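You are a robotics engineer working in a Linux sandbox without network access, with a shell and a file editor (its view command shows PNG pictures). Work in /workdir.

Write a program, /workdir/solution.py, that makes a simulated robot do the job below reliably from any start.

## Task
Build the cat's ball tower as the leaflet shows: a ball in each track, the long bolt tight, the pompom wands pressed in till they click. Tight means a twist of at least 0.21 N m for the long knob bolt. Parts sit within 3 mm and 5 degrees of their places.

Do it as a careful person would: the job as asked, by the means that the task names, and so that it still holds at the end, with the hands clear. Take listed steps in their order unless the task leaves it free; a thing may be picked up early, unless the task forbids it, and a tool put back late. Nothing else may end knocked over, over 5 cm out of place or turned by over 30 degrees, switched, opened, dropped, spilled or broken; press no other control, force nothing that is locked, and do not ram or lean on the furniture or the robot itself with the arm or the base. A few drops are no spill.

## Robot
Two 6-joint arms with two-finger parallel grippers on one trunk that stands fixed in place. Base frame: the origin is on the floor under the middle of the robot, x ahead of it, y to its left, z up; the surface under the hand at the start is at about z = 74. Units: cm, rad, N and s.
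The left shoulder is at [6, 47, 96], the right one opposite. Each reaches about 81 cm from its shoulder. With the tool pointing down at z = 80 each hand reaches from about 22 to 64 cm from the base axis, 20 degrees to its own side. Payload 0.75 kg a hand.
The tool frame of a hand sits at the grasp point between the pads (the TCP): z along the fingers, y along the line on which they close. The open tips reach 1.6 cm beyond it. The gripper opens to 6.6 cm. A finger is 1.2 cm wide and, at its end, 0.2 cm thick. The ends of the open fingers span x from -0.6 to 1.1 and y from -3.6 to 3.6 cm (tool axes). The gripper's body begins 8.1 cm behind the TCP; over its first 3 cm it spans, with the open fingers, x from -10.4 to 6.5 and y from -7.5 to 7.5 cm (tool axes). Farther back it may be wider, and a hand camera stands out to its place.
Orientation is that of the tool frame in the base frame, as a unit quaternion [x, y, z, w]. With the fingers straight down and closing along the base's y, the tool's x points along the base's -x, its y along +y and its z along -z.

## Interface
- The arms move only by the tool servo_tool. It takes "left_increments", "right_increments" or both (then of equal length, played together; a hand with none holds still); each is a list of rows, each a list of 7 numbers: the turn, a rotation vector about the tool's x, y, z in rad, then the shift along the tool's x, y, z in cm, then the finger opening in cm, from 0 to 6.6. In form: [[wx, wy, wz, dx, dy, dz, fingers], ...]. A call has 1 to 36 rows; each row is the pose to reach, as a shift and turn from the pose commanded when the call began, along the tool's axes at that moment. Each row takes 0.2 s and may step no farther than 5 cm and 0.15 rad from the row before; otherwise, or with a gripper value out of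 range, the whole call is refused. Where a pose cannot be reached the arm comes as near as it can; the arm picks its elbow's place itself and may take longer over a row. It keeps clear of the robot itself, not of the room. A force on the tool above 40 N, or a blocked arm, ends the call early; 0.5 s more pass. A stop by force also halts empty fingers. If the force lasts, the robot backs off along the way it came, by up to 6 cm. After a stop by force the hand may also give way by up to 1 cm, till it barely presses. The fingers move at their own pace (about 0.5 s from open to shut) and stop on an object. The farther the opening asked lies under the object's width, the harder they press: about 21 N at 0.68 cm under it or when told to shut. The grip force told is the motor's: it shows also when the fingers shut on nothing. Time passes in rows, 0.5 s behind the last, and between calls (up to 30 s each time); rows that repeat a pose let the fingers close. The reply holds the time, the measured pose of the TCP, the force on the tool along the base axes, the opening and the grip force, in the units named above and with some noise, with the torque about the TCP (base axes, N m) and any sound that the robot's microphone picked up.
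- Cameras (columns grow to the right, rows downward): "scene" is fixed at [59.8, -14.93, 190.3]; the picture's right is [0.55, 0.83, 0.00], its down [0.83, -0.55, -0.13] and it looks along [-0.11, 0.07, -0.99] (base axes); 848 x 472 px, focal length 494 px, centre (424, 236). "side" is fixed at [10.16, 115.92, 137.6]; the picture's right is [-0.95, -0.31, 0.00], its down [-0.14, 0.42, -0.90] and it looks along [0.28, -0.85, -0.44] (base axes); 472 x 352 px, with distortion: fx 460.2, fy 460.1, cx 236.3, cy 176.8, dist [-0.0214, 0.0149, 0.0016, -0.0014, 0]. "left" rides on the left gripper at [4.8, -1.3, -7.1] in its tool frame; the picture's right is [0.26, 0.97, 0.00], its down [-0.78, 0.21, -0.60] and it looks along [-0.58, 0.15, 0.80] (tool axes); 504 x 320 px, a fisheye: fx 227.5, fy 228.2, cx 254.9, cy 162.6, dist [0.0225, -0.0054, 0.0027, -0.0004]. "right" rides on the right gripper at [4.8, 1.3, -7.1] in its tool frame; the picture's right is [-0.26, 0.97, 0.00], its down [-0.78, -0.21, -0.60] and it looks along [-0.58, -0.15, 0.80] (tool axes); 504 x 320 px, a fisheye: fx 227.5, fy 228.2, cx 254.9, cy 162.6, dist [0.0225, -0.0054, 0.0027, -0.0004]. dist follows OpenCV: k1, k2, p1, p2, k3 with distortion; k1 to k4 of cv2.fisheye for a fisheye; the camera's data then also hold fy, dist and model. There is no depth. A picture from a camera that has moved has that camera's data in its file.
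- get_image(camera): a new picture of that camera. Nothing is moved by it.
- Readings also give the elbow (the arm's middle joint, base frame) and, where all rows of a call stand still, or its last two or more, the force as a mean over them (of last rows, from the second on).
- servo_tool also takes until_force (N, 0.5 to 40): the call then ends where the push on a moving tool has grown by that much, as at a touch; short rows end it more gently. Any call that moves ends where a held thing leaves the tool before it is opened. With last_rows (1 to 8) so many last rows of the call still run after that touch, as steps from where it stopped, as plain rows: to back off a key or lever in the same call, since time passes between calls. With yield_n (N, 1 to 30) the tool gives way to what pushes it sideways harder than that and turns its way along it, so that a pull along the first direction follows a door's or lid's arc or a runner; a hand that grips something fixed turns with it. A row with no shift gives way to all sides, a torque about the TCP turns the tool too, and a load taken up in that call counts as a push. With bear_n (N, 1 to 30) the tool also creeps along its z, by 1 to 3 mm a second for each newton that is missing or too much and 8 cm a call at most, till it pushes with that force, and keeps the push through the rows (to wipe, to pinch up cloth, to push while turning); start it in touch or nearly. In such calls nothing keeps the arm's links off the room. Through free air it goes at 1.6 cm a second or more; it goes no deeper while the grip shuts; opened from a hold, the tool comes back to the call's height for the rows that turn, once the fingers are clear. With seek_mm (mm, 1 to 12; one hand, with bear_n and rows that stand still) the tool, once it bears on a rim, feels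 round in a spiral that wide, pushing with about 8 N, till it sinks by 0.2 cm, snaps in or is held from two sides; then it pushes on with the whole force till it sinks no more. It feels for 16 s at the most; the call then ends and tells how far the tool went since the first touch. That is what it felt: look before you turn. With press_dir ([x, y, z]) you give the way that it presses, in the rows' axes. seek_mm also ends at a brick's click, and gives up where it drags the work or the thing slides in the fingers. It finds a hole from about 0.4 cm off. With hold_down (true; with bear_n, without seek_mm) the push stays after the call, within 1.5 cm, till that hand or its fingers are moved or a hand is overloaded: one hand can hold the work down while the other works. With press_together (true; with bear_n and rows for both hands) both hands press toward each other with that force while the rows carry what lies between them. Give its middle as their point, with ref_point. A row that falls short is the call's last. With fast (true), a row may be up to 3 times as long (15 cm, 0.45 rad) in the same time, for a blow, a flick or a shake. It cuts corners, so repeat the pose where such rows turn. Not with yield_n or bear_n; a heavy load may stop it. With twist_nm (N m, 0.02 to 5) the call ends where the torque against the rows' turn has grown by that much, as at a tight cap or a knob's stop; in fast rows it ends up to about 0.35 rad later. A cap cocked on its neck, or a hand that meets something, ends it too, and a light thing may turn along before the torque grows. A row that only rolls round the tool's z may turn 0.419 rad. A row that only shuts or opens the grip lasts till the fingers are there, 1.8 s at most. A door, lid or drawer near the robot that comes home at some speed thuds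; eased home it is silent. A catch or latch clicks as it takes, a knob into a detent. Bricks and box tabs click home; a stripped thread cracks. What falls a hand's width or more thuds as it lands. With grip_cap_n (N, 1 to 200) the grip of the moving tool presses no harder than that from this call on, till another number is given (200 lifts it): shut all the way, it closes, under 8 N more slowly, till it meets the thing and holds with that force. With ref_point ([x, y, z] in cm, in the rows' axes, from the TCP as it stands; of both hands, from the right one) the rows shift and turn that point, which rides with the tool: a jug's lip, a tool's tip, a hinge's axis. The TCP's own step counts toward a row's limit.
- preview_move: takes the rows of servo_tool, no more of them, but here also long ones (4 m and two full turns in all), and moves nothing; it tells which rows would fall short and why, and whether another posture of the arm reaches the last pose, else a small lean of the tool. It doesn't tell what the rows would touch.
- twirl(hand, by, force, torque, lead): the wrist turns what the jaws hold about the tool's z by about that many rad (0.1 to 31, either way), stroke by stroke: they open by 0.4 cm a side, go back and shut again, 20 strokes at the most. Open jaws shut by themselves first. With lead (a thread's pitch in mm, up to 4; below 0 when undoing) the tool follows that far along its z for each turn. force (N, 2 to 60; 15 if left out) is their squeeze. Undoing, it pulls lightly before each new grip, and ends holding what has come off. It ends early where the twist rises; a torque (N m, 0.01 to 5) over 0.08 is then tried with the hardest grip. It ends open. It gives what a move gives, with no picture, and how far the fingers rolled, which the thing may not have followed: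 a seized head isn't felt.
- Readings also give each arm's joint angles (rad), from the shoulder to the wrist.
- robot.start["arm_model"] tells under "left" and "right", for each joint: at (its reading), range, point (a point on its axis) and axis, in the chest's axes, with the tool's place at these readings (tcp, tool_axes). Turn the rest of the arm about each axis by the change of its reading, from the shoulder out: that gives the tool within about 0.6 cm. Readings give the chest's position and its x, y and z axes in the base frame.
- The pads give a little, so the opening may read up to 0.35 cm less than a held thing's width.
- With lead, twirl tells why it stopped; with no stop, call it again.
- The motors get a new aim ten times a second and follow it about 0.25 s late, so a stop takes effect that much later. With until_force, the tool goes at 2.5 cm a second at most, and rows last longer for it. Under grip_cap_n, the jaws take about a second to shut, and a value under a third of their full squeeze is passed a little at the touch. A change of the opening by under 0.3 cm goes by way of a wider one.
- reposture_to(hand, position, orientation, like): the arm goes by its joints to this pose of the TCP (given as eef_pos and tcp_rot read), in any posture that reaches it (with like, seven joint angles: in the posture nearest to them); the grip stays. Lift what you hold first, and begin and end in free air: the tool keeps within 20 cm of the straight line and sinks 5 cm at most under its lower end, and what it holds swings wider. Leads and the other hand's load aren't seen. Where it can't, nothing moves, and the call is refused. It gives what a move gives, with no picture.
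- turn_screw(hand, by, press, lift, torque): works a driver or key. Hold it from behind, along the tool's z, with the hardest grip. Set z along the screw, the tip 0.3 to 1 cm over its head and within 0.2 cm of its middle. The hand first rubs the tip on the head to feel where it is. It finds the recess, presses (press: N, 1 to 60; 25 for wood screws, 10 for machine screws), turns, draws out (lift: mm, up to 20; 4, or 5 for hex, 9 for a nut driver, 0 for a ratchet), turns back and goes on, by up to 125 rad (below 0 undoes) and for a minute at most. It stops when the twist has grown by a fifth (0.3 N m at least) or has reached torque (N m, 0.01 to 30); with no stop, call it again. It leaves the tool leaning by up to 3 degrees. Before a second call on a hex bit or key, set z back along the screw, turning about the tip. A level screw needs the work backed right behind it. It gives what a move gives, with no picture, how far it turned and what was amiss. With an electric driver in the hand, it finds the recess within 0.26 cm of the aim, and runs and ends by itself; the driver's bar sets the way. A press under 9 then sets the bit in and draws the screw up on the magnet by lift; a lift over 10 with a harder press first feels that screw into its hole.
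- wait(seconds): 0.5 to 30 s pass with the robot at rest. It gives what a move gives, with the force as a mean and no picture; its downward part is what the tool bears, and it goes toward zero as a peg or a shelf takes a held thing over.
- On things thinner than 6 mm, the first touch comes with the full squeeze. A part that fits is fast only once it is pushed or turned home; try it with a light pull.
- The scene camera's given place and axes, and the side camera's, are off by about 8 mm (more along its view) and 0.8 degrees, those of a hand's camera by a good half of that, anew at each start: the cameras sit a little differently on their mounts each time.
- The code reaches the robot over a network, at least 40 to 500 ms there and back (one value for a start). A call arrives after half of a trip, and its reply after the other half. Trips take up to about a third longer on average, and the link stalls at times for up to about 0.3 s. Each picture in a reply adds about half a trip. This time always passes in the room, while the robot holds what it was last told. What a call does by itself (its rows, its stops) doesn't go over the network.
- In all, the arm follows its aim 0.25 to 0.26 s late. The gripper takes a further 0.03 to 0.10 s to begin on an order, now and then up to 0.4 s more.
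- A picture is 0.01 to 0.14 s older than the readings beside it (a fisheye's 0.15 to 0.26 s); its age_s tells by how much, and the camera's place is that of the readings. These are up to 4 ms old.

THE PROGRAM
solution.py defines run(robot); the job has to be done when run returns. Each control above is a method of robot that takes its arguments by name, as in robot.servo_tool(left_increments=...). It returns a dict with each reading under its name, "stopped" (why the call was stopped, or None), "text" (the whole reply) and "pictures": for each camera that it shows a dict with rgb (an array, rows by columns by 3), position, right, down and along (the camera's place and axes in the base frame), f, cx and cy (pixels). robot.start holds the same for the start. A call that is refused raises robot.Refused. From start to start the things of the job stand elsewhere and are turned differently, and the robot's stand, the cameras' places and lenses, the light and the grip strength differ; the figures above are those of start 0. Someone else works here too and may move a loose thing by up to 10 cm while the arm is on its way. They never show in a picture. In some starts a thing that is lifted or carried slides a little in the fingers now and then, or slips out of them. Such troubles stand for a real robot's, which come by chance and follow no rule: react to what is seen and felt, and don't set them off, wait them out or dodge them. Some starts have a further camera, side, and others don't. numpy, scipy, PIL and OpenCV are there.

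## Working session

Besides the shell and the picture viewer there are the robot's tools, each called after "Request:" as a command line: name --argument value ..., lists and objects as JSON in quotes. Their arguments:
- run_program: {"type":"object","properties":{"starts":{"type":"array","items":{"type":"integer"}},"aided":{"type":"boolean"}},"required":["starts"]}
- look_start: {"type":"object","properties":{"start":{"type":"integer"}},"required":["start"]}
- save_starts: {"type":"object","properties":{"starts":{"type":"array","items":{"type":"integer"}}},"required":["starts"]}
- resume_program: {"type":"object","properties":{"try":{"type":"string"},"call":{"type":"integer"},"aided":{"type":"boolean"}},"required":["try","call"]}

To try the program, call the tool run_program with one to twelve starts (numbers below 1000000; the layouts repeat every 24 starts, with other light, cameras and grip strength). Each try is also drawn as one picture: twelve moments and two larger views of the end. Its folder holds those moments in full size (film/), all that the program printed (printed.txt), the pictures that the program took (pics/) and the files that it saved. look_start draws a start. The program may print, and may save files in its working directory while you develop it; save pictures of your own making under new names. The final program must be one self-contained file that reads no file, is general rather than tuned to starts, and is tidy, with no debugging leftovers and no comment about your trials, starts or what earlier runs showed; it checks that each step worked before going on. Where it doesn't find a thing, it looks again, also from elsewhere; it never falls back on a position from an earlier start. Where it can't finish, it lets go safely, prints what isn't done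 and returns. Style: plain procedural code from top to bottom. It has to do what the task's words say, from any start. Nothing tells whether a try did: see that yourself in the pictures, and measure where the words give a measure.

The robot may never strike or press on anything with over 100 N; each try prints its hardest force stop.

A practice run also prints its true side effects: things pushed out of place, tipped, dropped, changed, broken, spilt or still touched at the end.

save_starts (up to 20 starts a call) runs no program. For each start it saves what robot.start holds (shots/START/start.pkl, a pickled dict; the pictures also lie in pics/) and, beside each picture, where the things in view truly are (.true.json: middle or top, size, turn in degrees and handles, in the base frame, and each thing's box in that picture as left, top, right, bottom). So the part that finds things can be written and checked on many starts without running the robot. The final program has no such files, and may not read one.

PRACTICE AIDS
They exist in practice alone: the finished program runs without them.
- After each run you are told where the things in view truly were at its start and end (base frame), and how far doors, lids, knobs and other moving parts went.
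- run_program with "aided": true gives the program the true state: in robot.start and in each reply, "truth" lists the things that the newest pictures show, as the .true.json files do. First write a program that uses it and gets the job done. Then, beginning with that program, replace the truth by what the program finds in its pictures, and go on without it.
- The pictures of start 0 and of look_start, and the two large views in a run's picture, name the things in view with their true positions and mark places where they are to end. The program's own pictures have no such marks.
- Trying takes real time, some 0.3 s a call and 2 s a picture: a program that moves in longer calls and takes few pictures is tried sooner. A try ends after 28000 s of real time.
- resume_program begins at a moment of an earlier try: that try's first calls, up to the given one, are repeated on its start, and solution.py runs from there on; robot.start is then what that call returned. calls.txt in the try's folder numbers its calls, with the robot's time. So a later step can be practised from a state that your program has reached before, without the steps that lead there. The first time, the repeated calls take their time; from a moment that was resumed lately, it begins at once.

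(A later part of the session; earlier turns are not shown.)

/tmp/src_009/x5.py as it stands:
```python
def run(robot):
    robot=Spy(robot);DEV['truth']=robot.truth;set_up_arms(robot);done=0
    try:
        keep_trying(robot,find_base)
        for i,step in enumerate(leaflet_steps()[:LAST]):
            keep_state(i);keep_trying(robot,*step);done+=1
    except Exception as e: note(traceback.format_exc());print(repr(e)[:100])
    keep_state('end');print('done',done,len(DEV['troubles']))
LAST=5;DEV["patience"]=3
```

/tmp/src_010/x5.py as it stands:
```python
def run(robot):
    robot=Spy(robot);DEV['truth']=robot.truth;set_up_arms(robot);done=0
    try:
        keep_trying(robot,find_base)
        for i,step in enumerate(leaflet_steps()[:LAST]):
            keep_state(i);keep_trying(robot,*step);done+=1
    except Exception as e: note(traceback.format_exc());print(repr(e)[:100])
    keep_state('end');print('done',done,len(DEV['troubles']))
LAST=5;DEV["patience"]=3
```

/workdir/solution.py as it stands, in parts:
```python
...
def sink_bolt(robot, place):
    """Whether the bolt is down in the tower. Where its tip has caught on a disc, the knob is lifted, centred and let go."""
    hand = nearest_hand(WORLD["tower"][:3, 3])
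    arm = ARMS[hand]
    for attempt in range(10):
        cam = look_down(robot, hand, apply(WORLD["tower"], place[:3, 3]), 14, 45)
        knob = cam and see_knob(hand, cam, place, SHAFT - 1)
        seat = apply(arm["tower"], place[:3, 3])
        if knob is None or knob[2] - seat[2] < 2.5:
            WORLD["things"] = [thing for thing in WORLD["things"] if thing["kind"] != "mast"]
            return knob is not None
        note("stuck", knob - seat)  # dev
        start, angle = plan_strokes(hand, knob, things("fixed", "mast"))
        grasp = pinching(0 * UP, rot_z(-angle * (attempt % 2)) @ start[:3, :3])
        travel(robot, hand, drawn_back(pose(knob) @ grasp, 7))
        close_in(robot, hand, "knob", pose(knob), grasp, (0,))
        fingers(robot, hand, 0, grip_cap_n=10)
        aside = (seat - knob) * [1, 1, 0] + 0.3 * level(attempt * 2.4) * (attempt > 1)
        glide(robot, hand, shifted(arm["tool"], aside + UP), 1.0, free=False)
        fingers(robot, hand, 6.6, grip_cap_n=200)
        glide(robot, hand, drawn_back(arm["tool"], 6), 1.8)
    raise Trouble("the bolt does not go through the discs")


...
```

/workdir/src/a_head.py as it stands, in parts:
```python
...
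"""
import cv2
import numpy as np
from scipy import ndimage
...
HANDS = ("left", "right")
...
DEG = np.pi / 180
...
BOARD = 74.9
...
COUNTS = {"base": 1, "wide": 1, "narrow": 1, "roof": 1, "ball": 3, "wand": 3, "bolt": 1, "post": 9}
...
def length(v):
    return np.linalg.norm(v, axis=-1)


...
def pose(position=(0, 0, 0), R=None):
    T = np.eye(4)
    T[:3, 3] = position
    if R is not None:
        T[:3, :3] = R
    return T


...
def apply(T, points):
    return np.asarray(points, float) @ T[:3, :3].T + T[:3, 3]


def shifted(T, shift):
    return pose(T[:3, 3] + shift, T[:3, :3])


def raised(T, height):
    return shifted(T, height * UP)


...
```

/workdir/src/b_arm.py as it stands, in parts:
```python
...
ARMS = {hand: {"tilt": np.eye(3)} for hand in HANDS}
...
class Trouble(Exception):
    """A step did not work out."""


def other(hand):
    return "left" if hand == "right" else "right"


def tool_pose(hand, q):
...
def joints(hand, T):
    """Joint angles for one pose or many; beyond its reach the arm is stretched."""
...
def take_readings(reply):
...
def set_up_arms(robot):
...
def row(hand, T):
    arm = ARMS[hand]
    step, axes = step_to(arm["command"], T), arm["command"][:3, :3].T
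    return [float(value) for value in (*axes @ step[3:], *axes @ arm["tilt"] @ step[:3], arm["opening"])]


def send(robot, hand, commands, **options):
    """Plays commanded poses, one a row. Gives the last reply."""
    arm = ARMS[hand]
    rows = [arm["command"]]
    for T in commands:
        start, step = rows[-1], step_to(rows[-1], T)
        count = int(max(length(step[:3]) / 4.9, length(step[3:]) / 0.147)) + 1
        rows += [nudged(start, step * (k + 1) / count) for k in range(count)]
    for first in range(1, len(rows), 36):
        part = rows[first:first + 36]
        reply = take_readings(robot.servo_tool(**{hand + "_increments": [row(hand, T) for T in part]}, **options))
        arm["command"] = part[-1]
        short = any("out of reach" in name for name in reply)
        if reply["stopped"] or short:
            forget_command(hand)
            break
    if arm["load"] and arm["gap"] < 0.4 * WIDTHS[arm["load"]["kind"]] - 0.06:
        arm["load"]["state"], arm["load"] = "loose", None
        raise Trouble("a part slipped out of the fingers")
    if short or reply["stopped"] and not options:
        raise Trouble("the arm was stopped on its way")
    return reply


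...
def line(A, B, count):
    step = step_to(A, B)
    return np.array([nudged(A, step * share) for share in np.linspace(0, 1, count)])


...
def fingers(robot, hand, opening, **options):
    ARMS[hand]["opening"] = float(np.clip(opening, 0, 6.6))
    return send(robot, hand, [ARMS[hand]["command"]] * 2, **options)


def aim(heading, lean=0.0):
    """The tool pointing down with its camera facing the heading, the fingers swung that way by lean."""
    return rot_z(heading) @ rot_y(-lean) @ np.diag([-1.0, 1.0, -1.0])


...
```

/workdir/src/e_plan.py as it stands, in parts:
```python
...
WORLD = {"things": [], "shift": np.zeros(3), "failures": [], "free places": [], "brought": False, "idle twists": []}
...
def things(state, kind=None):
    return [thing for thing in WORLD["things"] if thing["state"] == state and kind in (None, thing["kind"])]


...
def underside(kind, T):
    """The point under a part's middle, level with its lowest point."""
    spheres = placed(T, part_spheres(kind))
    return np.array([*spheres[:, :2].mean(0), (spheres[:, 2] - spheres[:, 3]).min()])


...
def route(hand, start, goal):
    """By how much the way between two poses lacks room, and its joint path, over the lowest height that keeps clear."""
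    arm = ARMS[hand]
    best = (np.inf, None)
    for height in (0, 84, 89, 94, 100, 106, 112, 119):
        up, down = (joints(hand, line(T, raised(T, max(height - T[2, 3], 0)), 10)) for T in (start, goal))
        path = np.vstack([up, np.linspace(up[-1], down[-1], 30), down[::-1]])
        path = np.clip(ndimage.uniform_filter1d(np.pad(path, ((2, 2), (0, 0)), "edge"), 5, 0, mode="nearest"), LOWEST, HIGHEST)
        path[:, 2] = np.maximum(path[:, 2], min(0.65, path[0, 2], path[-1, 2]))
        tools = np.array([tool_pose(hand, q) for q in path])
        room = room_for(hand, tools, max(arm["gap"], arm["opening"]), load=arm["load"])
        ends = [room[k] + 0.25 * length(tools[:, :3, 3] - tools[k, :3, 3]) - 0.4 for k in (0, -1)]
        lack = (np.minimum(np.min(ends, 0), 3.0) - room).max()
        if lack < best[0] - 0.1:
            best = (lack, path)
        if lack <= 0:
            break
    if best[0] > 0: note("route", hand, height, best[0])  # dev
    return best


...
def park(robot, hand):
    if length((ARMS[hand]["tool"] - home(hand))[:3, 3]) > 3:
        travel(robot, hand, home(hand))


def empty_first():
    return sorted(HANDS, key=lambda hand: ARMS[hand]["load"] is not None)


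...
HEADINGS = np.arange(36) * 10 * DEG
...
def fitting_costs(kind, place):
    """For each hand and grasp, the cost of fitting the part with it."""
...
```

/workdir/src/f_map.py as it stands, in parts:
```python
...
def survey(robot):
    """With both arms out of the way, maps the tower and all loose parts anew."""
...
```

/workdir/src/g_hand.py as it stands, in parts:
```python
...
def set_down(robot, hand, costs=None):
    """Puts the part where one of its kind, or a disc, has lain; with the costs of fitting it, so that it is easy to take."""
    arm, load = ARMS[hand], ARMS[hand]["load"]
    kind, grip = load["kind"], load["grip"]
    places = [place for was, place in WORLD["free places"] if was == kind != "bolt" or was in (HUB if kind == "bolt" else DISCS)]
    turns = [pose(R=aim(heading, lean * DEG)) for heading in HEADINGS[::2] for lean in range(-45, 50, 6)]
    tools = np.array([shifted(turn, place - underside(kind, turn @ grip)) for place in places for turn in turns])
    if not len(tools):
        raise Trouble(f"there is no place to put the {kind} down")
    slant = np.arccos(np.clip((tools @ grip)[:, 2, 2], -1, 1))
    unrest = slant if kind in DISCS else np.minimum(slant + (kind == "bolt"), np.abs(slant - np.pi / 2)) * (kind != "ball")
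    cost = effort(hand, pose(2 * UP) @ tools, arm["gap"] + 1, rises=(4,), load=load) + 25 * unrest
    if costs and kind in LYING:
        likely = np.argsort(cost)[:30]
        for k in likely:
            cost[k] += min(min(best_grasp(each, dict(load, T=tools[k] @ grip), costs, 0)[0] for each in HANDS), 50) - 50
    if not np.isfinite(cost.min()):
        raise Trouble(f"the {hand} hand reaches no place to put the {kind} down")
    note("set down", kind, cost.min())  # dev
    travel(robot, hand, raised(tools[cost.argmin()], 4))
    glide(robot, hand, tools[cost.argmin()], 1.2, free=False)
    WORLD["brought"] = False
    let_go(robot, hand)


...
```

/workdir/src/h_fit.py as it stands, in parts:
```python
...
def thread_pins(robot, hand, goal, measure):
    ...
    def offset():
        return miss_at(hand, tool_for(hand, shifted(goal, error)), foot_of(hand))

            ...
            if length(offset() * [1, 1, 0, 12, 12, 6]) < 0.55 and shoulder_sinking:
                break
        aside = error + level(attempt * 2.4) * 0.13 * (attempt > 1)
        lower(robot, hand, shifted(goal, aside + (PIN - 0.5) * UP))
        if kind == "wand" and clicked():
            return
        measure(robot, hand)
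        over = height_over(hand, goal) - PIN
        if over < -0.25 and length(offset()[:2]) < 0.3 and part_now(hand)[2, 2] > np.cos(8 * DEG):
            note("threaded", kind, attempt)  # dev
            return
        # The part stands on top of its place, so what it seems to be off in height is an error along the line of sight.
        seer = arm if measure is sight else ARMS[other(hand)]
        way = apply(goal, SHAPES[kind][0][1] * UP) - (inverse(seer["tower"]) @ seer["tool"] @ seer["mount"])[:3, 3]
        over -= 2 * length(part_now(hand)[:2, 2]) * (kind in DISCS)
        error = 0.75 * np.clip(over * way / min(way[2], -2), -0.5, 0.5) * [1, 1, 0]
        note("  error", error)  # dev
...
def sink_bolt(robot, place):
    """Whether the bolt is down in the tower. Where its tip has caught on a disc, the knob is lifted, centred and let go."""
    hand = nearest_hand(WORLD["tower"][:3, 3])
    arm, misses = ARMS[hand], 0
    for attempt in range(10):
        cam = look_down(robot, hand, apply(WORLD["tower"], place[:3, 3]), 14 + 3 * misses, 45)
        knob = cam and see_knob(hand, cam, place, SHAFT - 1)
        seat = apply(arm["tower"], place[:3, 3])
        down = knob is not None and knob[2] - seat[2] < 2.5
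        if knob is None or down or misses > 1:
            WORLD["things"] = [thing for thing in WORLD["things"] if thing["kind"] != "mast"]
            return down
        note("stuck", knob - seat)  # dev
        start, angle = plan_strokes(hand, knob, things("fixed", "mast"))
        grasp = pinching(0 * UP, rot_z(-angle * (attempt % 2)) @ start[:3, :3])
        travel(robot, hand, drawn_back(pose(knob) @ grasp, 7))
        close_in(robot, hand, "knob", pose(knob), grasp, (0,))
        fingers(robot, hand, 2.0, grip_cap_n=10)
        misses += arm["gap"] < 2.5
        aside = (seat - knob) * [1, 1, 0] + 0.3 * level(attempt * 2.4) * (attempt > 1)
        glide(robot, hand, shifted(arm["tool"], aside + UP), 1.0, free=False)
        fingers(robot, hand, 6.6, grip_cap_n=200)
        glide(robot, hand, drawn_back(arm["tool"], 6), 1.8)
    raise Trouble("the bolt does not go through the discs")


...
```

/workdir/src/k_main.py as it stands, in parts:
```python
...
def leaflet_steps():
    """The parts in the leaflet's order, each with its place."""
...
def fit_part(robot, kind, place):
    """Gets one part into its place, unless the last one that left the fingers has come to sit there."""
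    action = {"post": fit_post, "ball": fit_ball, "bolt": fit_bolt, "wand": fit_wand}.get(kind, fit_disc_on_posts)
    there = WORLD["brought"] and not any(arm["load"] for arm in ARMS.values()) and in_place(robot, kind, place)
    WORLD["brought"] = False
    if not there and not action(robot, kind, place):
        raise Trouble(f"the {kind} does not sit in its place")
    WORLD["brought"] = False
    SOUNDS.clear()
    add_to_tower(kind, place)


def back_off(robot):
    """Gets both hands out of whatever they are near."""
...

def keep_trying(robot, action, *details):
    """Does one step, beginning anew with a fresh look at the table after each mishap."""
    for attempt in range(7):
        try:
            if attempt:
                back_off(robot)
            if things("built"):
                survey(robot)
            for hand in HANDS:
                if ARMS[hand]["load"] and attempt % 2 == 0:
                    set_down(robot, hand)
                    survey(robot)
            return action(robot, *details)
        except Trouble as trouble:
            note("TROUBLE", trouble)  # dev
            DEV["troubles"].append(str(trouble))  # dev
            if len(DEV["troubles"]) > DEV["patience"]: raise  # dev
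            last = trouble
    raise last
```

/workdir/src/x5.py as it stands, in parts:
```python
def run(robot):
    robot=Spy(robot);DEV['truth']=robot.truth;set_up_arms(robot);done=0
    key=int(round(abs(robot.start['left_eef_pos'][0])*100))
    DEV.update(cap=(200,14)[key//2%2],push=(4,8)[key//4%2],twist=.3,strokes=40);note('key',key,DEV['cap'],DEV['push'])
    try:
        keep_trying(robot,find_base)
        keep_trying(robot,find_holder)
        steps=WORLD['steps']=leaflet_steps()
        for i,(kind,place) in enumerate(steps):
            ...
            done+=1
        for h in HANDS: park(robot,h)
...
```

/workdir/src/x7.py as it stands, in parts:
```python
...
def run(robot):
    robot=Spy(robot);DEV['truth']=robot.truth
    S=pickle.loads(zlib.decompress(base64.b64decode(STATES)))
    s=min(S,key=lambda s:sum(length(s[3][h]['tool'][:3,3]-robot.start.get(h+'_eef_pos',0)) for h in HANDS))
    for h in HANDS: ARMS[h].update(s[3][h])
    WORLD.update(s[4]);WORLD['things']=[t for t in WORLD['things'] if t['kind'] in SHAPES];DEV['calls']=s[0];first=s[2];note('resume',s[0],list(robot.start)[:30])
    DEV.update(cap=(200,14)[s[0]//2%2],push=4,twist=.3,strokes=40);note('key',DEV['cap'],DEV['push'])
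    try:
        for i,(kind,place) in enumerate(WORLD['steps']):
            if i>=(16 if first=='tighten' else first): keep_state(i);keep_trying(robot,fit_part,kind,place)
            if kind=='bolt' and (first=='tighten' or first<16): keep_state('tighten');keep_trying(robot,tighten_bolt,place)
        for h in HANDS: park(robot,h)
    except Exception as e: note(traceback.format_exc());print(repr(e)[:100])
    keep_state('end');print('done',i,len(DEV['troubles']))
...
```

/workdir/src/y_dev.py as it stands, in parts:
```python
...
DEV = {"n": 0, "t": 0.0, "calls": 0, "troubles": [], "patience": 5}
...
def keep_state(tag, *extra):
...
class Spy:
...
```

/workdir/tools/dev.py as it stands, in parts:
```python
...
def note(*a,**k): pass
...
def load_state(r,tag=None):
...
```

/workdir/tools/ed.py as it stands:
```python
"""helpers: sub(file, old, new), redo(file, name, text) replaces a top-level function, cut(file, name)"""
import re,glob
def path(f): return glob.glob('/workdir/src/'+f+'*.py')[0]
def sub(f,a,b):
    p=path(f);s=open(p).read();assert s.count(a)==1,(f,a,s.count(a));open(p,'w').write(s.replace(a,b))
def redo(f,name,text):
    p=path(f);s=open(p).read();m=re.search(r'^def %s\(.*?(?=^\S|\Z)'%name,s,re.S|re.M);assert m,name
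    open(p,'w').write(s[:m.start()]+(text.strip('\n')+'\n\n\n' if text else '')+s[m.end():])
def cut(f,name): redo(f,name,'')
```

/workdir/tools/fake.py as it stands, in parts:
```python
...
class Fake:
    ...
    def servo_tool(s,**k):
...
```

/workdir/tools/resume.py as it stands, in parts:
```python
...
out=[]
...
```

```bash
cd /workdir && cat > /tmp/e.py <<'E'
import sys;sys.path.insert(0,'tools')
from ed import *
sub('h','if over < -0.25 and length(offset()[:2]) < 0.3 and','if over < -0.25 and length(offset()[:2]) < 0.3 + length(error) and')
sub('b','''        reply = take_readings(robot.servo_tool(**{hand + "_increments": [row(hand, T) for T in part]}, **options))
''','''        try:
            reply = take_readings(robot.servo_tool(**{hand + "_increments": [row(hand, T) for T in part]}, **options))
        except robot.Refused as refusal:
            raise Trouble(f"a move was refused: {refusal}")
''')
sub('k','for attempt in range(7):','for attempt in range(10):')
E
python3 /tmp/e.py; cat tools/fake.py
```

```text
"""crude kinematic stand-in for logic tests: python3 tools/fake.py START [solution file]"""
import sys,os,importlib.util
sys.path.insert(0,'/workdir/tools')
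from dev import *
from truth import truth
class Refused(Exception): pass
COL={'base':(30,130,125),'wide':(225,125,30),'narrow':(215,180,50),'roof':(40,160,150)}
class Fake:
    Refused=Refused
    def __init__(s,n):
        s.start=d=pickle.load(open(f'/workdir/shots/{n}/start.pkl','rb'));take_readings(d);s.t=0;s.pics=0;s.calls=0
        s.cmd={h:ARMS[h]['tool'].copy() for h in HANDS};s.q={h:joints(h,s.cmd[h]) for h in HANDS};s.gap={h:6.6 for h in HANDS};s.hold={h:None for h in HANDS}
        s.things=[];rng=np.random.default_rng(n)
        for t in truth(n):
            k=[k for k in ('base','wide','narrow','roof','post','cat ball') if k in t['name']]
            if not k: continue
            k=k[0].replace('cat ','');c=np.array(t['centre']);R=rot_z((t['yaw']+90)*DEG)
            if k in DISCS: c[2]=t['foot_top_z'][0]-SHAPES[k][0][1]
            if k=='post' and t['tilt']>45: R=R@rot_y(np.pi/2)
            if all(length(o['T'][:3,3]-c)>.5 for o in s.things): s.things.append({'kind':k,'T':pose(c,R)})
        s.b=b=s.things[0]['T'][:3,3];area=np.array([b[0]-25,b[0]+18.5,b[1]-62,b[1]+58]);cam=camera(d['pictures']['scene'])
        for h in HANDS: cover_arm(cam,h,.5)
        off=b-spot(cam,'base',around(b,5),TABLE)[0][1][:3,3];off[2]=0
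        for k in('bolt','wand'): s.things+=[{'kind':k,'T':shifted(T,off)} for sc,T in spot(cam,k,area)[:COUNTS[k]] if sc>.45]
        for k,c in COUNTS.items():
            while sum(t['kind']==k for t in s.things)<c:
                p=b*[1,1,0]+[rng.uniform(-21,-8),rng.uniform(-45,-10) if k=='wand' else rng.uniform(10,45),TABLE-SHAPES[k][0][1]]
                if min(distance_to(t['kind'],t['T'],np.array([[*p,0]])) for t in s.things)>4: s.things.append({'kind':k,'T':pose(p)})
        s.things.append({'kind':'tube','T':pose([b[0]+11.3,b[1]-18.3,82.9])})
        s.meta={k:dict(v) for k,v in d['pictures'].items()};s.turned=0
        for h in HANDS: d['pictures'][h]=s.render(h)
    def tool(s,h): return tool_pose(h,s.q[h])
    def render(s,name):
        p=dict(s.meta[name])
        if name in HANDS:
            T=s.tool(name)@nominal_mount(name);p.update(position=T[:3,3],right=T[:3,0],down=T[:3,1],along=T[:3,2])
        cam=camera(p);im=np.zeros(p['rgb'].shape,np.uint8);im[:]=(170,125,85);eye=cam['T'][:3,3]
        def fill(P,c):
            P=P[unit(P-eye)@cam['T'][:3,2]>-.1]
            if len(P)>2: cv2.fillConvexPoly(im,cv2.convexHull(np.round(np.clip(project(cam,P),-2000,2000)*16).astype(np.int32)),c,cv2.LINE_8,4)
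        def ring(T,c,r): return apply(T,circle(np.array(c,float),r,64,'',0)[0])
        def cyl(T,r,z0,z1,c):
            Z=np.linspace(z0,z1,2+int((z1-z0)/1.5))
            for a,b in zip(Z,Z[1:]): fill(np.vstack([ring(T,a*UP,r),ring(T,b*UP,r)]),c)
        if name=='scene': fill(s.b*[1,1,0]+np.array([[19.5,-20,74],[19.5,20,74],[28,20,100],[28,-20,100]]),(235,235,235))
        for t in sorted(s.things,key=lambda t:(round(t['T'][2,3]+(3 if t['kind']=='ball' else 0)*.4),-length(t['T'][:3,3]-eye))):
            k,T=t['kind'],t['T'];S=SHAPES[k]
            if k in DISCS:
                c=np.array(COL[k]);cyl(T,*S[0],(c*.8).tolist());top=1.4*(k=='roof')
                fill(ring(T,top*UP,HUB.get(k,1.5)),(c*1.1).tolist());fill(ring(T,top*UP,.38),(20,20,20))
                for hp in hole_places(k): fill(ring(T,hp,.51),(20,20,20))
            elif k=='ball': fill(sphere_edge(T[:3,3],BALL,eye,'')[0],(220,40,30))
            elif k=='tube': cyl(T,*S[0],(220,185,130));fill(ring(T,0*UP,.4),(50,40,30))
            elif k=='bolt': cyl(T,*S[0],(170,170,170));cyl(T,*S[1],(25,25,25))
            else:
                for c in S[:3]: cyl(T,*c,(235,232,225))
                if k=='wand': fill(sphere_edge(apply(T,POMPOM_HEIGHT*UP),POMPOM,eye,'')[0],(240,130,170))
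        for h in HANDS:
            for side in(-1,1):
                rings=[[(x,side*(s.gap[h]/2+y),z) for x in(x0,x1) for y in(y0,y1)] for z,x0,x1,y0,y1 in FINGER]
                for a,b in zip(rings,rings[1:]): fill(apply(s.tool(h),a+b),(30,30,32))
        p['rgb']=im;return p
    def reply(s,stopped=None,text=''):
        s.calls+=1;r={'stopped':stopped,'text':text,'heard':'snap' if text else None,'time_s':s.t}
        for h in HANDS:
            T=s.tool(h);r.update({h+'_eef_pos':T[:3,3],h+'_tcp_rot':Rotation.from_matrix(T[:3,:3]).as_quat(),h+'_finger_gap':s.gap[h],h+'_contact_force':[0,0,0],h+'_wrist_torque':[0,0,0],h+'_grasp_force':0})
        return r
    def get_image(s,camera): s.pics+=1;s.t+=.5;return {'pictures':{camera:s.render(camera)},'text':'','stopped':None}
    def wait(s,seconds): s.t+=seconds;return s.reply()
    def servo_tool(s,**k):
        text='';stopped=None
        for h in HANDS:
            rows=k.get(h+'_increments')
            if not rows: continue
            assert len(rows)<=36
            T0=s.cmd[h];last=np.zeros(7)
            for r in np.array(rows):
                assert length(r[3:6]-last[3:6])<=5 and length(rotvec(rot(r[:3])@rot(last[:3]).T))<=.15 and 0<=r[6]<=6.6,(r,last)
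                last=r;s.cmd[h]=T0@pose(r[3:6],rot(r[:3]));m,b=friction(h,s.q[h]);c=joints(h,s.cmd[h])-m;q0=s.q[h];s.q[h]=np.clip(s.q[h],c-b,c+b);s.t+=.2
                if s.hold[h] and s.hold[h][0]['kind'] not in('ball','bolt'):
                    t,g,_=s.hold[h];P=s.tool(h)@g
                    if length((P[:3,3]-s.b)[:2])<9:
                        floor=max(o['T'][2,3] for o in s.things if o is not t and o['kind'] in DISCS and length((o['T'][:3,3]-s.b)[:2])<3)+{'post':1.5,'wand':1.2,'roof':5.2}.get(t['kind'],5)-3*(t['kind'] in DISCS and not any(o['kind']=='post' and length((o['T'][:3,3]-s.b)[:2])<4 for o in s.things))
                        z0=(tool_pose(h,q0)@g)[2,3]
                        if P[2,3]<floor and P[2,3]<z0: s.q[h]=q0+(s.q[h]-q0)*np.clip((z0-floor)/(z0-P[2,3]),0,1)
                T=s.tool(h);held=s.hold[h]
                if held and r[6]>s.gap[h]:
                    s.hold[h]=None;t=held[0]
                    if t['kind']=='wand': pass
                    if t['kind']=='bolt' and t['T'][2,2]>.95 and not any(s.hold.values()): s.drops=getattr(s,'drops',0)+1;t['T']=pose(s.b+(18. if s.drops>1 else 28.7)*UP)
                    held=None
                if held:
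                    if held[2]:
                        s.turned+=abs(rotvec(T@held[1]@inverse(held[0]['T']))[2])
                    held[0]['T']=T@held[1]
                    if held[2] and s.turned>12 and 'twist_nm' in k: stopped='twist';break
                    if held[0]['kind']=='wand' and 'until_force' in k: text='a click'
                else:
                    if r[6]<.05:
                        P=np.array([[*apply(T,PINCH),0]]);d,i=min((distance_to(t['kind'],t['T'],P),i) for i,t in enumerate(s.things));t=s.things[i]
                        if d<.35:
                            knob=t['kind']=='bolt' and length(P[0,:3]-t['T'][:3,3])<1.5
                            s.hold[h]=(t,inverse(T)@t['T'],knob);s.gap[h]=(3 if knob else WIDTHS[t['kind']])-.12;continue
                    s.gap[h]=r[6]
        s.t+=.8;return s.reply(stopped,text)
if __name__=='__main__':
    n=int(sys.argv[1]);f=Fake(n);d=f'/tmp/fake/{n}';os.makedirs(d,exist_ok=True);os.system(f'rm -f {d}/*')
    spec=importlib.util.spec_from_file_location('sol',sys.argv[2] if len(sys.argv)>2 else '/workdir/solution.py');S=importlib.util.module_from_spec(spec);spec.loader.exec_module(S)
    os.chdir(d);t0=time.process_time();S.run(f);print(n,'sim %.0fs pics %d calls %d cpu %.0fs'%(f.t,f.pics,f.calls,time.process_time()-t0))
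```

```bash
cd /workdir && cat > /tmp/e.py <<'E'
import sys;sys.path.insert(0,'tools')
from ed import *
s=open('tools/fake.py').read()
s=s.replace("h+'_wrist_torque':[0,0,0]","h+'_wrist_torque':[0,0,np.random.normal(.05,.04)+(np.clip(.2*(s.turned-8),0,.36) if s.hold[h] and s.hold[h][2] else 0)]").replace("s.turned>12 and","s.turned>8.7 and")
open('tools/fake.py','w').write(s)
redo('k','keep_trying','''def keep_trying(robot, action, *details):
    """Does one step, beginning anew with a fresh look at the table after each mishap."""
    for attempt in range(10):
        try:
            if attempt:
                back_off(robot)
            if things("built"):
                survey(robot)
            for hand in HANDS:
                if ARMS[hand]["load"] and attempt % 2 == 0:
                    set_down(robot, hand)
                    survey(robot)
            return action(robot, *details)
        except MISHAPS as mishap:
            note("TROUBLE", mishap, "" if isinstance(mishap, Trouble) else traceback.format_exc())  # dev
            DEV["troubles"].append(str(mishap))  # dev
            if len(DEV["troubles"]) > DEV["patience"]: raise  # dev
            last = mishap
    raise last


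def clear_hands(robot):
    """Puts down what is still held and takes both arms away from the work."""
    for attempt in range(4):
        try:
            if attempt or any(arm["load"] for arm in ARMS.values()):
                back_off(robot)
            for hand in empty_first():
                if ARMS[hand]["load"]:
                    set_down(robot, hand)
                park(robot, hand)
            return
        except MISHAPS as mishap:
            print(f"Clearing the hands: {mishap}")


def run(robot):
    robot = Spy(robot); DEV["truth"] = robot.truth  # dev
    set_up_arms(robot)
    try:
        keep_trying(robot, find_base)
        keep_trying(robot, find_holder)
        WORLD["steps"] = leaflet_steps()  # dev
        for kind, place in leaflet_steps():
            keep_state(len(things("built")) - 1)  # dev
            keep_trying(robot, fit_part, kind, place)
            if kind == "bolt":
                keep_state("tighten")  # dev
                keep_trying(robot, tighten_bolt, place)
        print("The tower is built.")
    except MISHAPS as mishap:
        missing = {kind: count - len(things("built", kind)) for kind, count in COUNTS.items() if kind != "base"}
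        parts = ", ".join(f"{count} x {kind}" for kind, count in missing.items() if count)
        print(f"Not done, as {mishap}. Still to be fitted: {parts}.")
    clear_hands(robot)
    keep_state("end"); print(len(things("built")) - 1, len(DEV["troubles"]))  # dev
''')
sub('b','''    """A step did not work out."""

''','''    """A step did not work out."""


# A picture with nothing of use in it can also leave the sums without a result.
MISHAPS = (Trouble, ValueError, IndexError, ArithmeticError, cv2.error)

''')
sub('g','''    turns = [pose(R=aim(heading, lean * DEG)) for heading in HEADINGS[::2] for lean in range(-45, 50, 6)]
    tools = np.array([shifted(turn, place - underside(kind, turn @ grip)) for place in places for turn in turns])
    if not len(tools):
        raise Trouble(f"there is no place to put the {kind} down")
''','''    unproven = [np.array([*WORLD["middle"][:2], BOARD]) + [x, y, 0] for x in (-14, -5) for y in (-44, -34, -24, 24, 34)]
    turns = [pose(R=aim(heading, lean * DEG)) for heading in HEADINGS[::2] for lean in range(-45, 50, 6)]
    turns = [shifted(turn, -underside(kind, turn @ grip)) for turn in turns]
    tools = np.array([shifted(turn, place) for place in places + unproven for turn in turns])
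''')
sub('g','''load=load) + 25 * unrest
''','''load=load) + 25 * unrest
    cost[len(places) * len(turns):] += 40
''')
sub('g','''"""Puts the part where one of its kind, or a disc, has lain; with the costs of fitting it, so that it is easy to take."""''','''"""Puts the part down, best where its like or a disc has lain; with the costs of fitting it, so that it is easy to take."""''')
open('src/x5.py','w').write('DEV["patience"]=9\n')
E
python3 /tmp/e.py; cat src/x7.py tools/resume.py tools/build.sh; sh tools/build.sh src/x5.py; export OMP_NUM_THREADS=1; (timeout 550 python3 tools/fake.py 3 > /tmp/f3.txt 2>&1 &  timeout 550 python3 tools/fake.py 13 > /tmp/f13.txt 2>&1; wait); tail -n 12 /tmp/f3.txt /tmp/f13.txt; grep -A8 TROUBLE /tmp/fake/{3,13}/log.txt | grep -E "TROUBLE|File|Error" | cut -c1-170
```

```text
import base64,zlib
def run(robot):
    robot=Spy(robot);DEV['truth']=robot.truth
    S=pickle.loads(zlib.decompress(base64.b64decode(STATES)))
    s=min(S,key=lambda s:sum(length(s[3][h]['tool'][:3,3]-robot.start.get(h+'_eef_pos',0)) for h in HANDS))
    for h in HANDS: ARMS[h].update(s[3][h])
    WORLD.update(s[4]);WORLD['things']=[t for t in WORLD['things'] if t['kind'] in SHAPES];DEV['calls']=s[0];first=s[2];note('resume',s[0],list(robot.start)[:30])
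    DEV.update(cap=(200,14)[s[0]//2%2],push=4,twist=.3,strokes=40);note('key',DEV['cap'],DEV['push'])
    try:
        for i,(kind,place) in enumerate(WORLD['steps']):
            if i>=(16 if first=='tighten' else first): keep_state(i);keep_trying(robot,fit_part,kind,place)
            if kind=='bolt' and (first=='tighten' or first<16): keep_state('tighten');keep_trying(robot,tighten_bolt,place)
        for h in HANDS: park(robot,h)
    except Exception as e: note(traceback.format_exc());print(repr(e)[:100])
    keep_state('end');print('done',i,len(DEV['troubles']))
DEV["patience"]=1
"""python3 tools/resume.py tag run... : builds a solution.py that goes on from the logged state with that tag"""
import sys,base64,zlib; sys.path.insert(0,'/workdir/tools')
from dev import *
out=[]
for a in sys.argv[1:]:
    r,tag=a.split(':');tag=int(tag) if tag.isdigit() else tag
    f=rundir(r)+f'/state{tag}.pkl'
    s=pickle.load(open(f,'rb')) if os.path.exists(f) else [s for s in unpickle(rundir(r)+'/states.pkl') if s[2]==tag][0]
    for h in HANDS: s[3][h]['eye']={k:v for k,v in s[3][h]['eye'].items() if k not in('rgb','cues')}
    out.append(s[:5]);print(r,'call',s[0])
open('/tmp/xr.py','w').write('STATES=%r\n'%base64.b64encode(zlib.compress(pickle.dumps(out)))+open('/workdir/src/x7.py').read())
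os.system('sh /workdir/tools/build.sh /tmp/xr.py')
cd /workdir; cat src/[a-w]_*.py src/y_dev.py $1 > solution.py; python3 -c "import solution"
==> /tmp/f3.txt <==
Not done, as no bolt is to be seen. Still to be fitted: 3 x wand, 1 x bolt.
15 10
3 sim 1306s pics 244 calls 551 cpu 166s

==> /tmp/f13.txt <==
Not done, as no bolt is to be seen. Still to be fitted: 3 x wand, 1 x bolt.
15 10
13 sim 1335s pics 295 calls 508 cpu 177s
/tmp/fake/3/log.txt:[584 922s] TROUBLE the fingers missed the bolt 
/tmp/fake/3/log.txt:[604 958s] TROUBLE the fingers missed the bolt 
/tmp/fake/3/log.txt:[626 995s] TROUBLE the fingers missed the bolt 
/tmp/fake/3/log.txt:[646 1031s] TROUBLE the fingers missed the bolt 
/tmp/fake/3/log.txt:[668 1069s] TROUBLE the fingers missed the bolt 
/tmp/fake/3/log.txt:[688 1104s] TROUBLE the fingers missed the bolt 
/tmp/fake/3/log.txt:[708 1140s] TROUBLE the fingers missed the bolt 
/tmp/fake/3/log.txt:[738 1198s] TROUBLE no bolt is to be seen 
/tmp/fake/3/log.txt:[766 1249s] TROUBLE no bolt is to be seen 
/tmp/fake/3/log.txt:[794 1301s] TROUBLE no bolt is to be seen 
/tmp/fake/13/log.txt:[440 706s] TROUBLE the post is not where it was seen 
/tmp/fake/13/log.txt:[447 722s] TROUBLE the post is not where it was seen 
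/tmp/fake/13/log.txt:[606 980s] TROUBLE no bolt is to be seen 
/tmp/fake/13/log.txt:[634 1030s] TROUBLE no bolt is to be seen 
/tmp/fake/13/log.txt:[662 1080s] TROUBLE no bolt is to be seen 
/tmp/fake/13/log.txt:[690 1130s] TROUBLE no bolt is to be seen 
/tmp/fake/13/log.txt:[718 1180s] TROUBLE no bolt is to be seen 
/tmp/fake/13/log.txt:[746 1230s] TROUBLE no bolt is to be seen 
/tmp/fake/13/log.txt:[774 1280s] TROUBLE no bolt is to be seen 
/tmp/fake/13/log.txt:[802 1330s] TROUBLE no bolt is to be seen 
```

```bash
cd /workdir && sed -i 's/P=np.array(\[\[\*apply(T,PINCH),0\]\]);/P=np.array([[*apply(T,PINCH-z*UP),0] for z in (0,.5,1,1.5)]);/' tools/fake.py; export OMP_NUM_THREADS=1; (timeout 550 python3 tools/fake.py 3 > /tmp/f3.txt 2>&1 &  timeout 550 python3 tools/fake.py 1 > /tmp/f1.txt 2>&1; wait); tail -n 12 /tmp/f3.txt /tmp/f1.txt; grep -A8 TROUBLE /tmp/fake/{3,1}/log.txt | grep -E "TROUBLE|File|Error" | cut -c1-170; awk '/STATE 15/{p=1} /STATE 16/{exit} p' /tmp/fake/3/log.txt | grep -E "pick|set down|meeting|placing|part bolt|stroke|stuck|route|fit tower" | cut -c1-130 | awk '/fit tower/{printf "q%s ",$6;next} /stroke [0-9]/{printf "s%s:%s ",$4,$(NF-1);next} {print}'
```

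```text
==> /tmp/f3.txt <==
Not done, as no bolt is to be seen. Still to be fitted: 3 x wand, 1 x bolt.
15 10
3 sim 1547s pics 317 calls 606 cpu 189s

==> /tmp/f1.txt <==
Not done, as no bolt is to be seen. Still to be fitted: 3 x wand, 1 x bolt.
15 10
1 sim 1268s pics 264 calls 525 cpu 196s
/tmp/fake/3/log.txt:[590 941s] TROUBLE the bolt does not come to sit well in a hand 
/tmp/fake/3/log.txt:[676 1086s] TROUBLE the bolt does not sit in its place 
/tmp/fake/3/log.txt:[726 1179s] TROUBLE no bolt is to be seen 
/tmp/fake/3/log.txt:[754 1231s] TROUBLE no bolt is to be seen 
/tmp/fake/3/log.txt:[782 1283s] TROUBLE no bolt is to be seen 
/tmp/fake/3/log.txt:[810 1335s] TROUBLE no bolt is to be seen 
/tmp/fake/3/log.txt:[838 1387s] TROUBLE no bolt is to be seen 
/tmp/fake/3/log.txt:[866 1439s] TROUBLE no bolt is to be seen 
/tmp/fake/3/log.txt:[894 1491s] TROUBLE no bolt is to be seen 
/tmp/fake/3/log.txt:[922 1543s] TROUBLE no bolt is to be seen 
/tmp/fake/1/log.txt:[503 781s] TROUBLE the bolt does not come to sit well in a hand 
/tmp/fake/1/log.txt:[587 902s] TROUBLE the bolt does not sit in its place 
/tmp/fake/1/log.txt:[615 950s] TROUBLE the bolt is not where it was seen 
/tmp/fake/1/log.txt:[620 963s] TROUBLE the bolt is not where it was seen 
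/tmp/fake/1/log.txt:[648 1014s] TROUBLE no bolt is to be seen 
/tmp/fake/1/log.txt:[676 1064s] TROUBLE no bolt is to be seen 
/tmp/fake/1/log.txt:[704 1114s] TROUBLE no bolt is to be seen 
/tmp/fake/1/log.txt:[732 1164s] TROUBLE no bolt is to be seen 
/tmp/fake/1/log.txt:[760 1214s] TROUBLE no bolt is to be seen 
/tmp/fake/1/log.txt:[788 1263s] TROUBLE no bolt is to be seen 
q0.96 [568 898s] pick bolt right [ 66.28 -27.71  76.04] 16.1 lean 90.0 z -6.0 lying
[585 923s] set down bolt -44.53
[585 923s] route right 119 0.35
q0.96 [593 948s] pick bolt right [ 54.02 -69.11  76.38] 5.06 lean 58.0 z -14.3 lying
[610 974s] placing 2.62
q0.97 [612 981s]    part bolt foot [-4.65  3.51 21.01] axis [ 6.07 -9.24] yaw 10.04 F [0 0 0]
[613 984s] route left 119 5.04
[613 984s] route left 119 5.05
q0.97 q0.9 [617 994s]    part bolt foot [-1.58  1.94 19.52] axis [-0.01 -0.19] yaw 10.2 F [0 0 0]
q0.96 [618 994s]    part bolt foot [-2.68  3.24 19.63] axis [ 1.12 -1.51] yaw 10.21 F [0 0 0]
q0.93 [621 1000s]    part bolt foot [ 0.08  0.06 17.14] axis [-0.08  0.18] yaw 10.0 F [0 0 0]
q0.97 [622 1000s]    part bolt foot [ 0.01  0.16 17.09] axis [ 0.13 -0.09] yaw 10.0 F [0 0 0]
q0.96 [632 1010s]    part bolt foot [ 0.02  0.04 16.13] axis [0.51 0.11] yaw 8.45 F [0 0 0]
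q0.96 [633 1010s]    part bolt foot [ 0.07 -0.04 16.17] axis [0.23 0.51] yaw 8.46 F [0 0 0]
[652 1030s] route left 119 2.94
[652 1030s] route left 119 2.94
[654 1040s] route right 119 1.24
q0.97 [656 1048s] stuck [-0.56 -0.36 11.08]
[656 1048s] strokes 5.4 15.0 70.0
q0.95 [666 1067s] stuck [-0.5  -0.36 11.  ]
[666 1067s] strokes 5.39 15.0 70.0
q0.95 q0.91 q0.95 [680 1095s] stuck [-0.56 -0.42 11.08]
[680 1095s] strokes 5.45 20.0 90.0
q0.94 [690 1114s] stuck [-0.56 -0.36 11.08]
[690 1114s] strokes 5.45 20.0 90.0
q0.95 q0.91 q0.91 q0.91 q0.91 q0.91 q0.91 q0.91 
```

```bash
cd /workdir && cat > /tmp/e.py <<'E'
import sys;sys.path.insert(0,'tools')
from ed import *
sub('h','fingers(robot, hand, 2.0, grip_cap_n=10)','fingers(robot, hand, 0, grip_cap_n=10)')
sub('g','''    WORLD["brought"] = False
''','')
sub('k','''    WORLD["brought"] = False
    if not there''','''    if not there''')
E
python3 /tmp/e.py; cat tools/room.py; python3 tools/room.py /tmp/fake/3:15:614-615; grep view /tmp/fake/3/log.txt; grep -h route /tmp/fake/*/log.txt | awk '$6>2' | wc -l;  grep route /tmp/fake/{1,3,13}/log.txt | awk '$6>2.5' | cut -c10- | tr '\n' ';'
```

```text
"""python3 tools/room.py run:state:call[-call] ... : tightest spots along the commanded rows"""
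from dev import *
for a in sys.argv[1:]:
    r_,tag,cs=a.split(':');cs=[int(x) for x in cs.split('-')];s=load_state(r_,int(tag));ALL=list(WORLD['things'])
    prev=None
    for c,name,k,cmd,r in unpickle(rundir(r_)+'/moves.pkl'):
        if cs[0]<=c<=cs[-1]:
            take_readings(prev)
            for h in HANDS:
                if h+'_increments' in k:
                    T=np.array([cmd[h]@pose(x[3:6],rot(x[:3])) for x in k[h+'_increments']])
                    out=[]
                    for part,S in (('fing',placed(T,hand_spheres(6.6)[:-len(PALM)])),('palm',placed(T,PALM)),('link',link_spheres(h,T))):
                        for t in ALL:
                            if t['state']!='held':
                                d=distance_to(t['kind'],t['T'],S);out.append((round(d.min(),1),part,t['kind']+t['state'][0],int(d.argmin())))
                        o=ARMS[other(h)]
                        d=between(S,np.vstack([placed(o['tool'],hand_spheres(o['gap'])),link_spheres(other(h),o['tool'])]));out.append((round(d.min(),1),part,'arm',int(d.argmin())))
                    print(r_,c,h,len(T),T[0,:3,3],T[-1,:3,3],'top',T[:,2,3].max().round(),[' '.join(map(str,x)) for x in sorted(out)[:3]])
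        prev=r
/tmp/fake/3 614 left 36 [  2.8   23.71 107.03] [ 57.19   1.91 116.58] top 120.0 ['-0.6 fing arm 28', '3.7 palm arm 23', '13.5 link arm 26']
/tmp/fake/3 615 left 6 [ 57.75   1.98 113.06] [ 58.16   2.06 103.71] top 113.0 ['7.1 fing arm 3', '13.6 palm arm 1', '16.7 fing leafletf 4']
[157 254s] view [-8.09 22.92 20.47]
[344 547s] view [-3.6  23.81 25.15]
[536 856s] view [-22.03   7.6   27.22]
[615 994s] view [ 8.58 30.49 30.25]
9
/1/log.txt:[498 762s] route left 119 2.77;/3/log.txt:[613 984s] route left 119 5.04;/3/log.txt:[613 984s] route left 119 5.05;/3/log.txt:[652 1030s] route left 119 2.94;/3/log.txt:[652 1030s] route left 119 2.94;
```

```bash
cd /workdir && cat > /tmp/e.py <<'E'
import sys;sys.path.insert(0,'tools')
from ed import *
sub('e','''    """By how much the way between two poses lacks room, and its joint path, over the lowest height that keeps clear."""
    arm = ARMS[hand]
    best = (np.inf, None)
    for height in (0, 84, 89, 94, 100, 106, 112, 119):
        up, down = (joints(hand, line(T, raised(T, max(height - T[2, 3], 0)), 10)) for T in (start, goal))
        path = np.vstack([up, np.linspace(up[-1], down[-1], 30), down[::-1]])
''','''    """By how much the way between two poses lacks room, and its joint path.

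    It goes over the lowest height that keeps clear, and if need be swings round where the arm is folded most.
    """
    arm, best = ARMS[hand], (np.inf, None)
    even = np.linspace(0, 1, 30)[:, None]
    outward = length(goal[:2, 3] - arm["shoulder"][:2]) > length(start[:2, 3] - arm["shoulder"][:2])
    folded = np.clip(1.5 * even - 0.5 * ((np.arange(6) > 0) == outward), 0, 1)
    for height, shares in product((0, 84, 89, 94, 100, 106, 112, 119), (even, folded)):
        up, down = (joints(hand, line(T, raised(T, max(height - T[2, 3], 0)), 10)) for T in (start, goal))
        path = np.vstack([up, up[-1] + shares * (down[-1] - up[-1]), down[::-1]])
''')
sub('a','import cv2\n','from itertools import product\n\nimport cv2\n')
E
python3 /tmp/e.py; sh tools/build.sh src/x5.py; export OMP_NUM_THREADS=1; (timeout 550 python3 tools/fake.py 3 > /tmp/f3.txt 2>&1 &  timeout 550 python3 tools/fake.py 1 > /tmp/f1.txt 2>&1; wait); tail -n 12 /tmp/f3.txt /tmp/f1.txt; grep -A8 TROUBLE /tmp/fake/{3,1}/log.txt | grep -E "TROUBLE|File|Error" | cut -c1-170; awk '/STATE 15/{p=1} /STATE 16/{exit} p' /tmp/fake/1/log.txt | grep -E "pick|set down|meeting|placing|stroke|stuck|route" | cut -c1-200 | awk '/stroke [0-9]/{printf "s%s:%s ",$4,$(NF-1);next} {print}';  grep route /tmp/fake/{1,3}/log.txt | awk '$6>1' | cut -c10- | tr '\n' ';'
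```

```text
==> /tmp/f3.txt <==
Not done, as the wand does not come to sit well in a hand. Still to be fitted: 1 x wand.
18 10
3 sim 2318s pics 437 calls 958 cpu 244s

==> /tmp/f1.txt <==
The tower is built.
19 1
1 sim 1190s pics 210 calls 559 cpu 167s
/tmp/fake/3/log.txt:[592 943s] TROUBLE the bolt does not come to sit well in a hand 
/tmp/fake/3/log.txt:[858 1404s] TROUBLE the right hand does not see the wand held out to it 
/tmp/fake/3/log.txt:[929 1513s] TROUBLE the wand does not come to sit well in a hand 
/tmp/fake/3/log.txt:[1013 1663s] TROUBLE the wand does not come to sit well in a hand 
/tmp/fake/3/log.txt:[1096 1798s] TROUBLE the wand does not come to sit well in a hand 
/tmp/fake/3/log.txt:[1179 1932s] TROUBLE the wand does not come to sit well in a hand 
/tmp/fake/3/log.txt:[1199 1970s] TROUBLE the right hand does not see the wand held out to it 
/tmp/fake/3/log.txt:[1288 2133s] TROUBLE the wand does not come to sit well in a hand 
/tmp/fake/3/log.txt:[1307 2169s] TROUBLE the right hand does not see the wand held out to it 
/tmp/fake/3/log.txt:[1393 2309s] TROUBLE the wand does not come to sit well in a hand 
/tmp/fake/1/log.txt:[504 780s] TROUBLE the bolt does not come to sit well in a hand 
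[482 736s] pick bolt left [65.15 12.48 76.32] 18.69 lean 60.0 z -3.0 lying
[499 761s] set down bolt -44.79
[499 761s] route left 119 2.42
[499 761s] route left 119 0.53
[508 787s] pick bolt left [51.29 24.67 76.22] 4.47 lean 58.0 z -14.3 lying
[525 811s] placing 2.36
[567 867s] stuck [-0.68 -0.1  11.12]
[567 867s] strokes 10.66 45.0 70.0
[579 888s] strokes 9.3 35.0 70.0
s0:0.0 s1:0.0 s2:0.0 s3:0.0 s4:0.0 s5:0.0 s6:0.0 s7:0.0 s7:0.06 s7:0.13 s7:0.19 s7:0.19 s7:0.21 s7:0.24 s7:0.28 s7:0.28 s7:0.31 /1/log.txt:[499 761s] route left 119 2.42;/3/log.txt:[804 1292s] route right 119 2.73;/3/log.txt:[836 1353s] route right 119 3.21;/3/log.txt:[836 1353s] route right 119 2.44;/3/log.txt:[836 1353s] route right 119 1.94;/3/log.txt:[992 1613s] route right 119 3.59;/3/log.txt:[992 1613s] route right 119 2.73;/3/log.txt:[1175 1919s] route left 119 1.58;/3/log.txt:[1175 1919s] route left 119 1.31;/3/log.txt:[1235 2038s] route right 119 2.67;/3/log.txt:[1235 2038s] route right 119 1.48;/3/log.txt:[1342 2231s] route right 119 1.76;/3/log.txt:[1342 2231s] route right 119 2.61;/3/log.txt:[1374 2277s] route right 119 1.5;/3/log.txt:[1374 2277s] route right 119 1.58;/3/log.txt:[1374 2277s] route right 119 2.25;/3/log.txt:[1389 2296s] route left 119 1.47;
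```

```bash
cd /workdir && awk '/STATE 16/{p=1} /does not come/&&p{exit} p' /tmp/fake/3/log.txt | grep -E "STATE|pick|set down|meeting|placing|grip|route|TROU" | cut -c1-130
```

```text
[723 1169s] STATE 16
[725 1173s] pick wand right [ 57.34 -47.84  76.65] 1.9 lean 30.0 z 0.55 
[735 1189s]   grip [ 0.04 -0.01  0.7 ] [-0.5   0.   -0.86]
[735 1189s] placing 0.62
[737 1195s]   grip [ 0.04 -0.02  0.7 ] [-0.51 -0.   -0.86]
[739 1197s]   grip [ 0.04 -0.02  0.7 ] [-0.51  0.   -0.86]
[750 1208s]   grip [ 0.04 -0.01  0.7 ] [-0.51 -0.   -0.86]
[755 1215s] STATE 17
[757 1220s] pick wand right [ 36.99 -18.44  76.58] 2.09 lean 30.0 z 0.55 
[768 1236s]   grip [-0.03  0.01  0.48] [-0.39 -0.01 -0.92]
[768 1236s] placing 0.79
[770 1242s]   grip [-0.57  0.15  0.75] [-0.5  -0.02 -0.87]
[772 1245s]   grip [-0.57  0.15  0.75] [-0.5  -0.02 -0.87]
[775 1249s]   grip [-0.57  0.15  0.75] [-0.5  -0.02 -0.87]
[785 1258s]   grip [-0.57  0.15  0.75] [-0.5  -0.02 -0.87]
[790 1265s] STATE 18
[792 1270s] pick wand left [ 66.18 -28.21  75.34] 100.0 lean lying
[804 1292s]   grip [-0.12  0.14 -0.89] [ 0.99  0.04 -0.16]
[804 1292s] meeting 14.47 [45.71  8.43 88.25]
[804 1292s] route right 119 2.73
[807 1305s]   grip [-0.12  0.14 -0.89] [ 0.99  0.04 -0.16]
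[820 1323s]   grip [-0.04 -0.08  0.57] [-0.61 -0.01 -0.79]
[821 1328s] placing inf
[821 1328s] meeting 16.19 [39.85  1.37 87.71]
[823 1331s]   grip [-0.04 -0.08  0.57] [-0.61 -0.01 -0.79]
[836 1353s]   grip [ 0.13 -0.01 -0.73] [ 0.87 -0.    0.49]
[836 1353s] meeting 11.64 [43.34  8.25 88.89]
[836 1353s] route right 119 3.21
[836 1353s] route right 119 2.44
[836 1353s] route right 119 1.94
[840 1371s]   grip [ 0.13 -0.01 -0.73] [ 0.87 -0.    0.49]
[840 1371s] route left 119 0.17
[853 1389s]   grip [-0.05 -0.13  0.57] [-0.49 -0.01 -0.87]
[853 1389s] route right 119 0.3
[854 1395s] placing inf
[854 1395s] meeting 16.54 [43.46  7.51 86.56]
[856 1399s]   grip [-0.05 -0.14  0.57] [-0.49 -0.01 -0.87]
[858 1404s] TROUBLE the right hand does not see the wand held out to it 
[863 1417s] placing inf
[863 1417s] meeting 16.53 [40.95 -2.85 87.77]
[865 1423s]   grip [-0.04 -0.12  0.57] [-0.49 -0.01 -0.87]
[878 1440s]   grip [ 0.24 -0.03 -0.9 ] [-0.87 -0.    0.49]
[878 1440s] meeting 11.27 [38.46 -1.54 88.85]
[880 1443s]   grip [ 0.25 -0.03 -0.91] [-0.87 -0.    0.49]
[893 1459s]   grip [-0.04  0.02  0.6 ] [-0.5   0.   -0.86]
[894 1463s] placing inf
[894 1463s] meeting 16.1 [39.47  3.27 88.88]
[896 1465s]   grip [-0.05  0.03  0.6 ] [-0.51  0.   -0.86]
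[910 1484s]   grip [ 0.04 -0.01 -0.79] [-0.87  0.    0.49]
[910 1484s] meeting 10.83 [39.31  8.69 84.62]
[910 1484s] route right 119 0.23
[912 1487s]   grip [ 0.04 -0.01 -0.79] [-0.87  0.    0.49]
[925 1503s]   grip [-0.05  0.06  0.62] [-0.51  0.   -0.86]
[925 1503s] set down wand -41.93
```

```bash
cd /workdir && awk '/STATE 18/{p=1} /does not see/&&p{exit} p' /tmp/fake/3/log.txt | grep -E "look|placing|fit tower" | cut -c1-70 | awk '/look/{printf "%s:%s ",$4,$5;next}{print}'; cat > tools/t.py <<'E'
from dev import *
load_state('/tmp/fake/3',18);k,p=WORLD['steps'][18]
c=fitting_costs(k,p);print({h:c[h][:3,0] for h in HANDS},WORLD['tower'][:3,3],apply(WORLD['tower'],p[:3,3]))
E
cd tools; python3 t.py
```

```text
226:scene [792 1270s]   fit tower q 0.94 [ 52.07 -20.8   77.63] axis [0.02 0.01 
227:right 228:right 229:right 230:right 231:right 232:right 233:left 234:left 235:left 236:left 237:left [821 1328s] placing inf
238:left 239:right 240:right 241:right 242:right 243:right 244:right 245:left 246:left 247:left 248:left 249:left [854 1395s] placing inf
250:left 251:right {'left': array([inf, inf, inf]), 'right': array([0.82, 1.17, 2.89])} [ 51.89 -20.62  76.8 ] [ 46.9  -20.28  93.2 ]
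```

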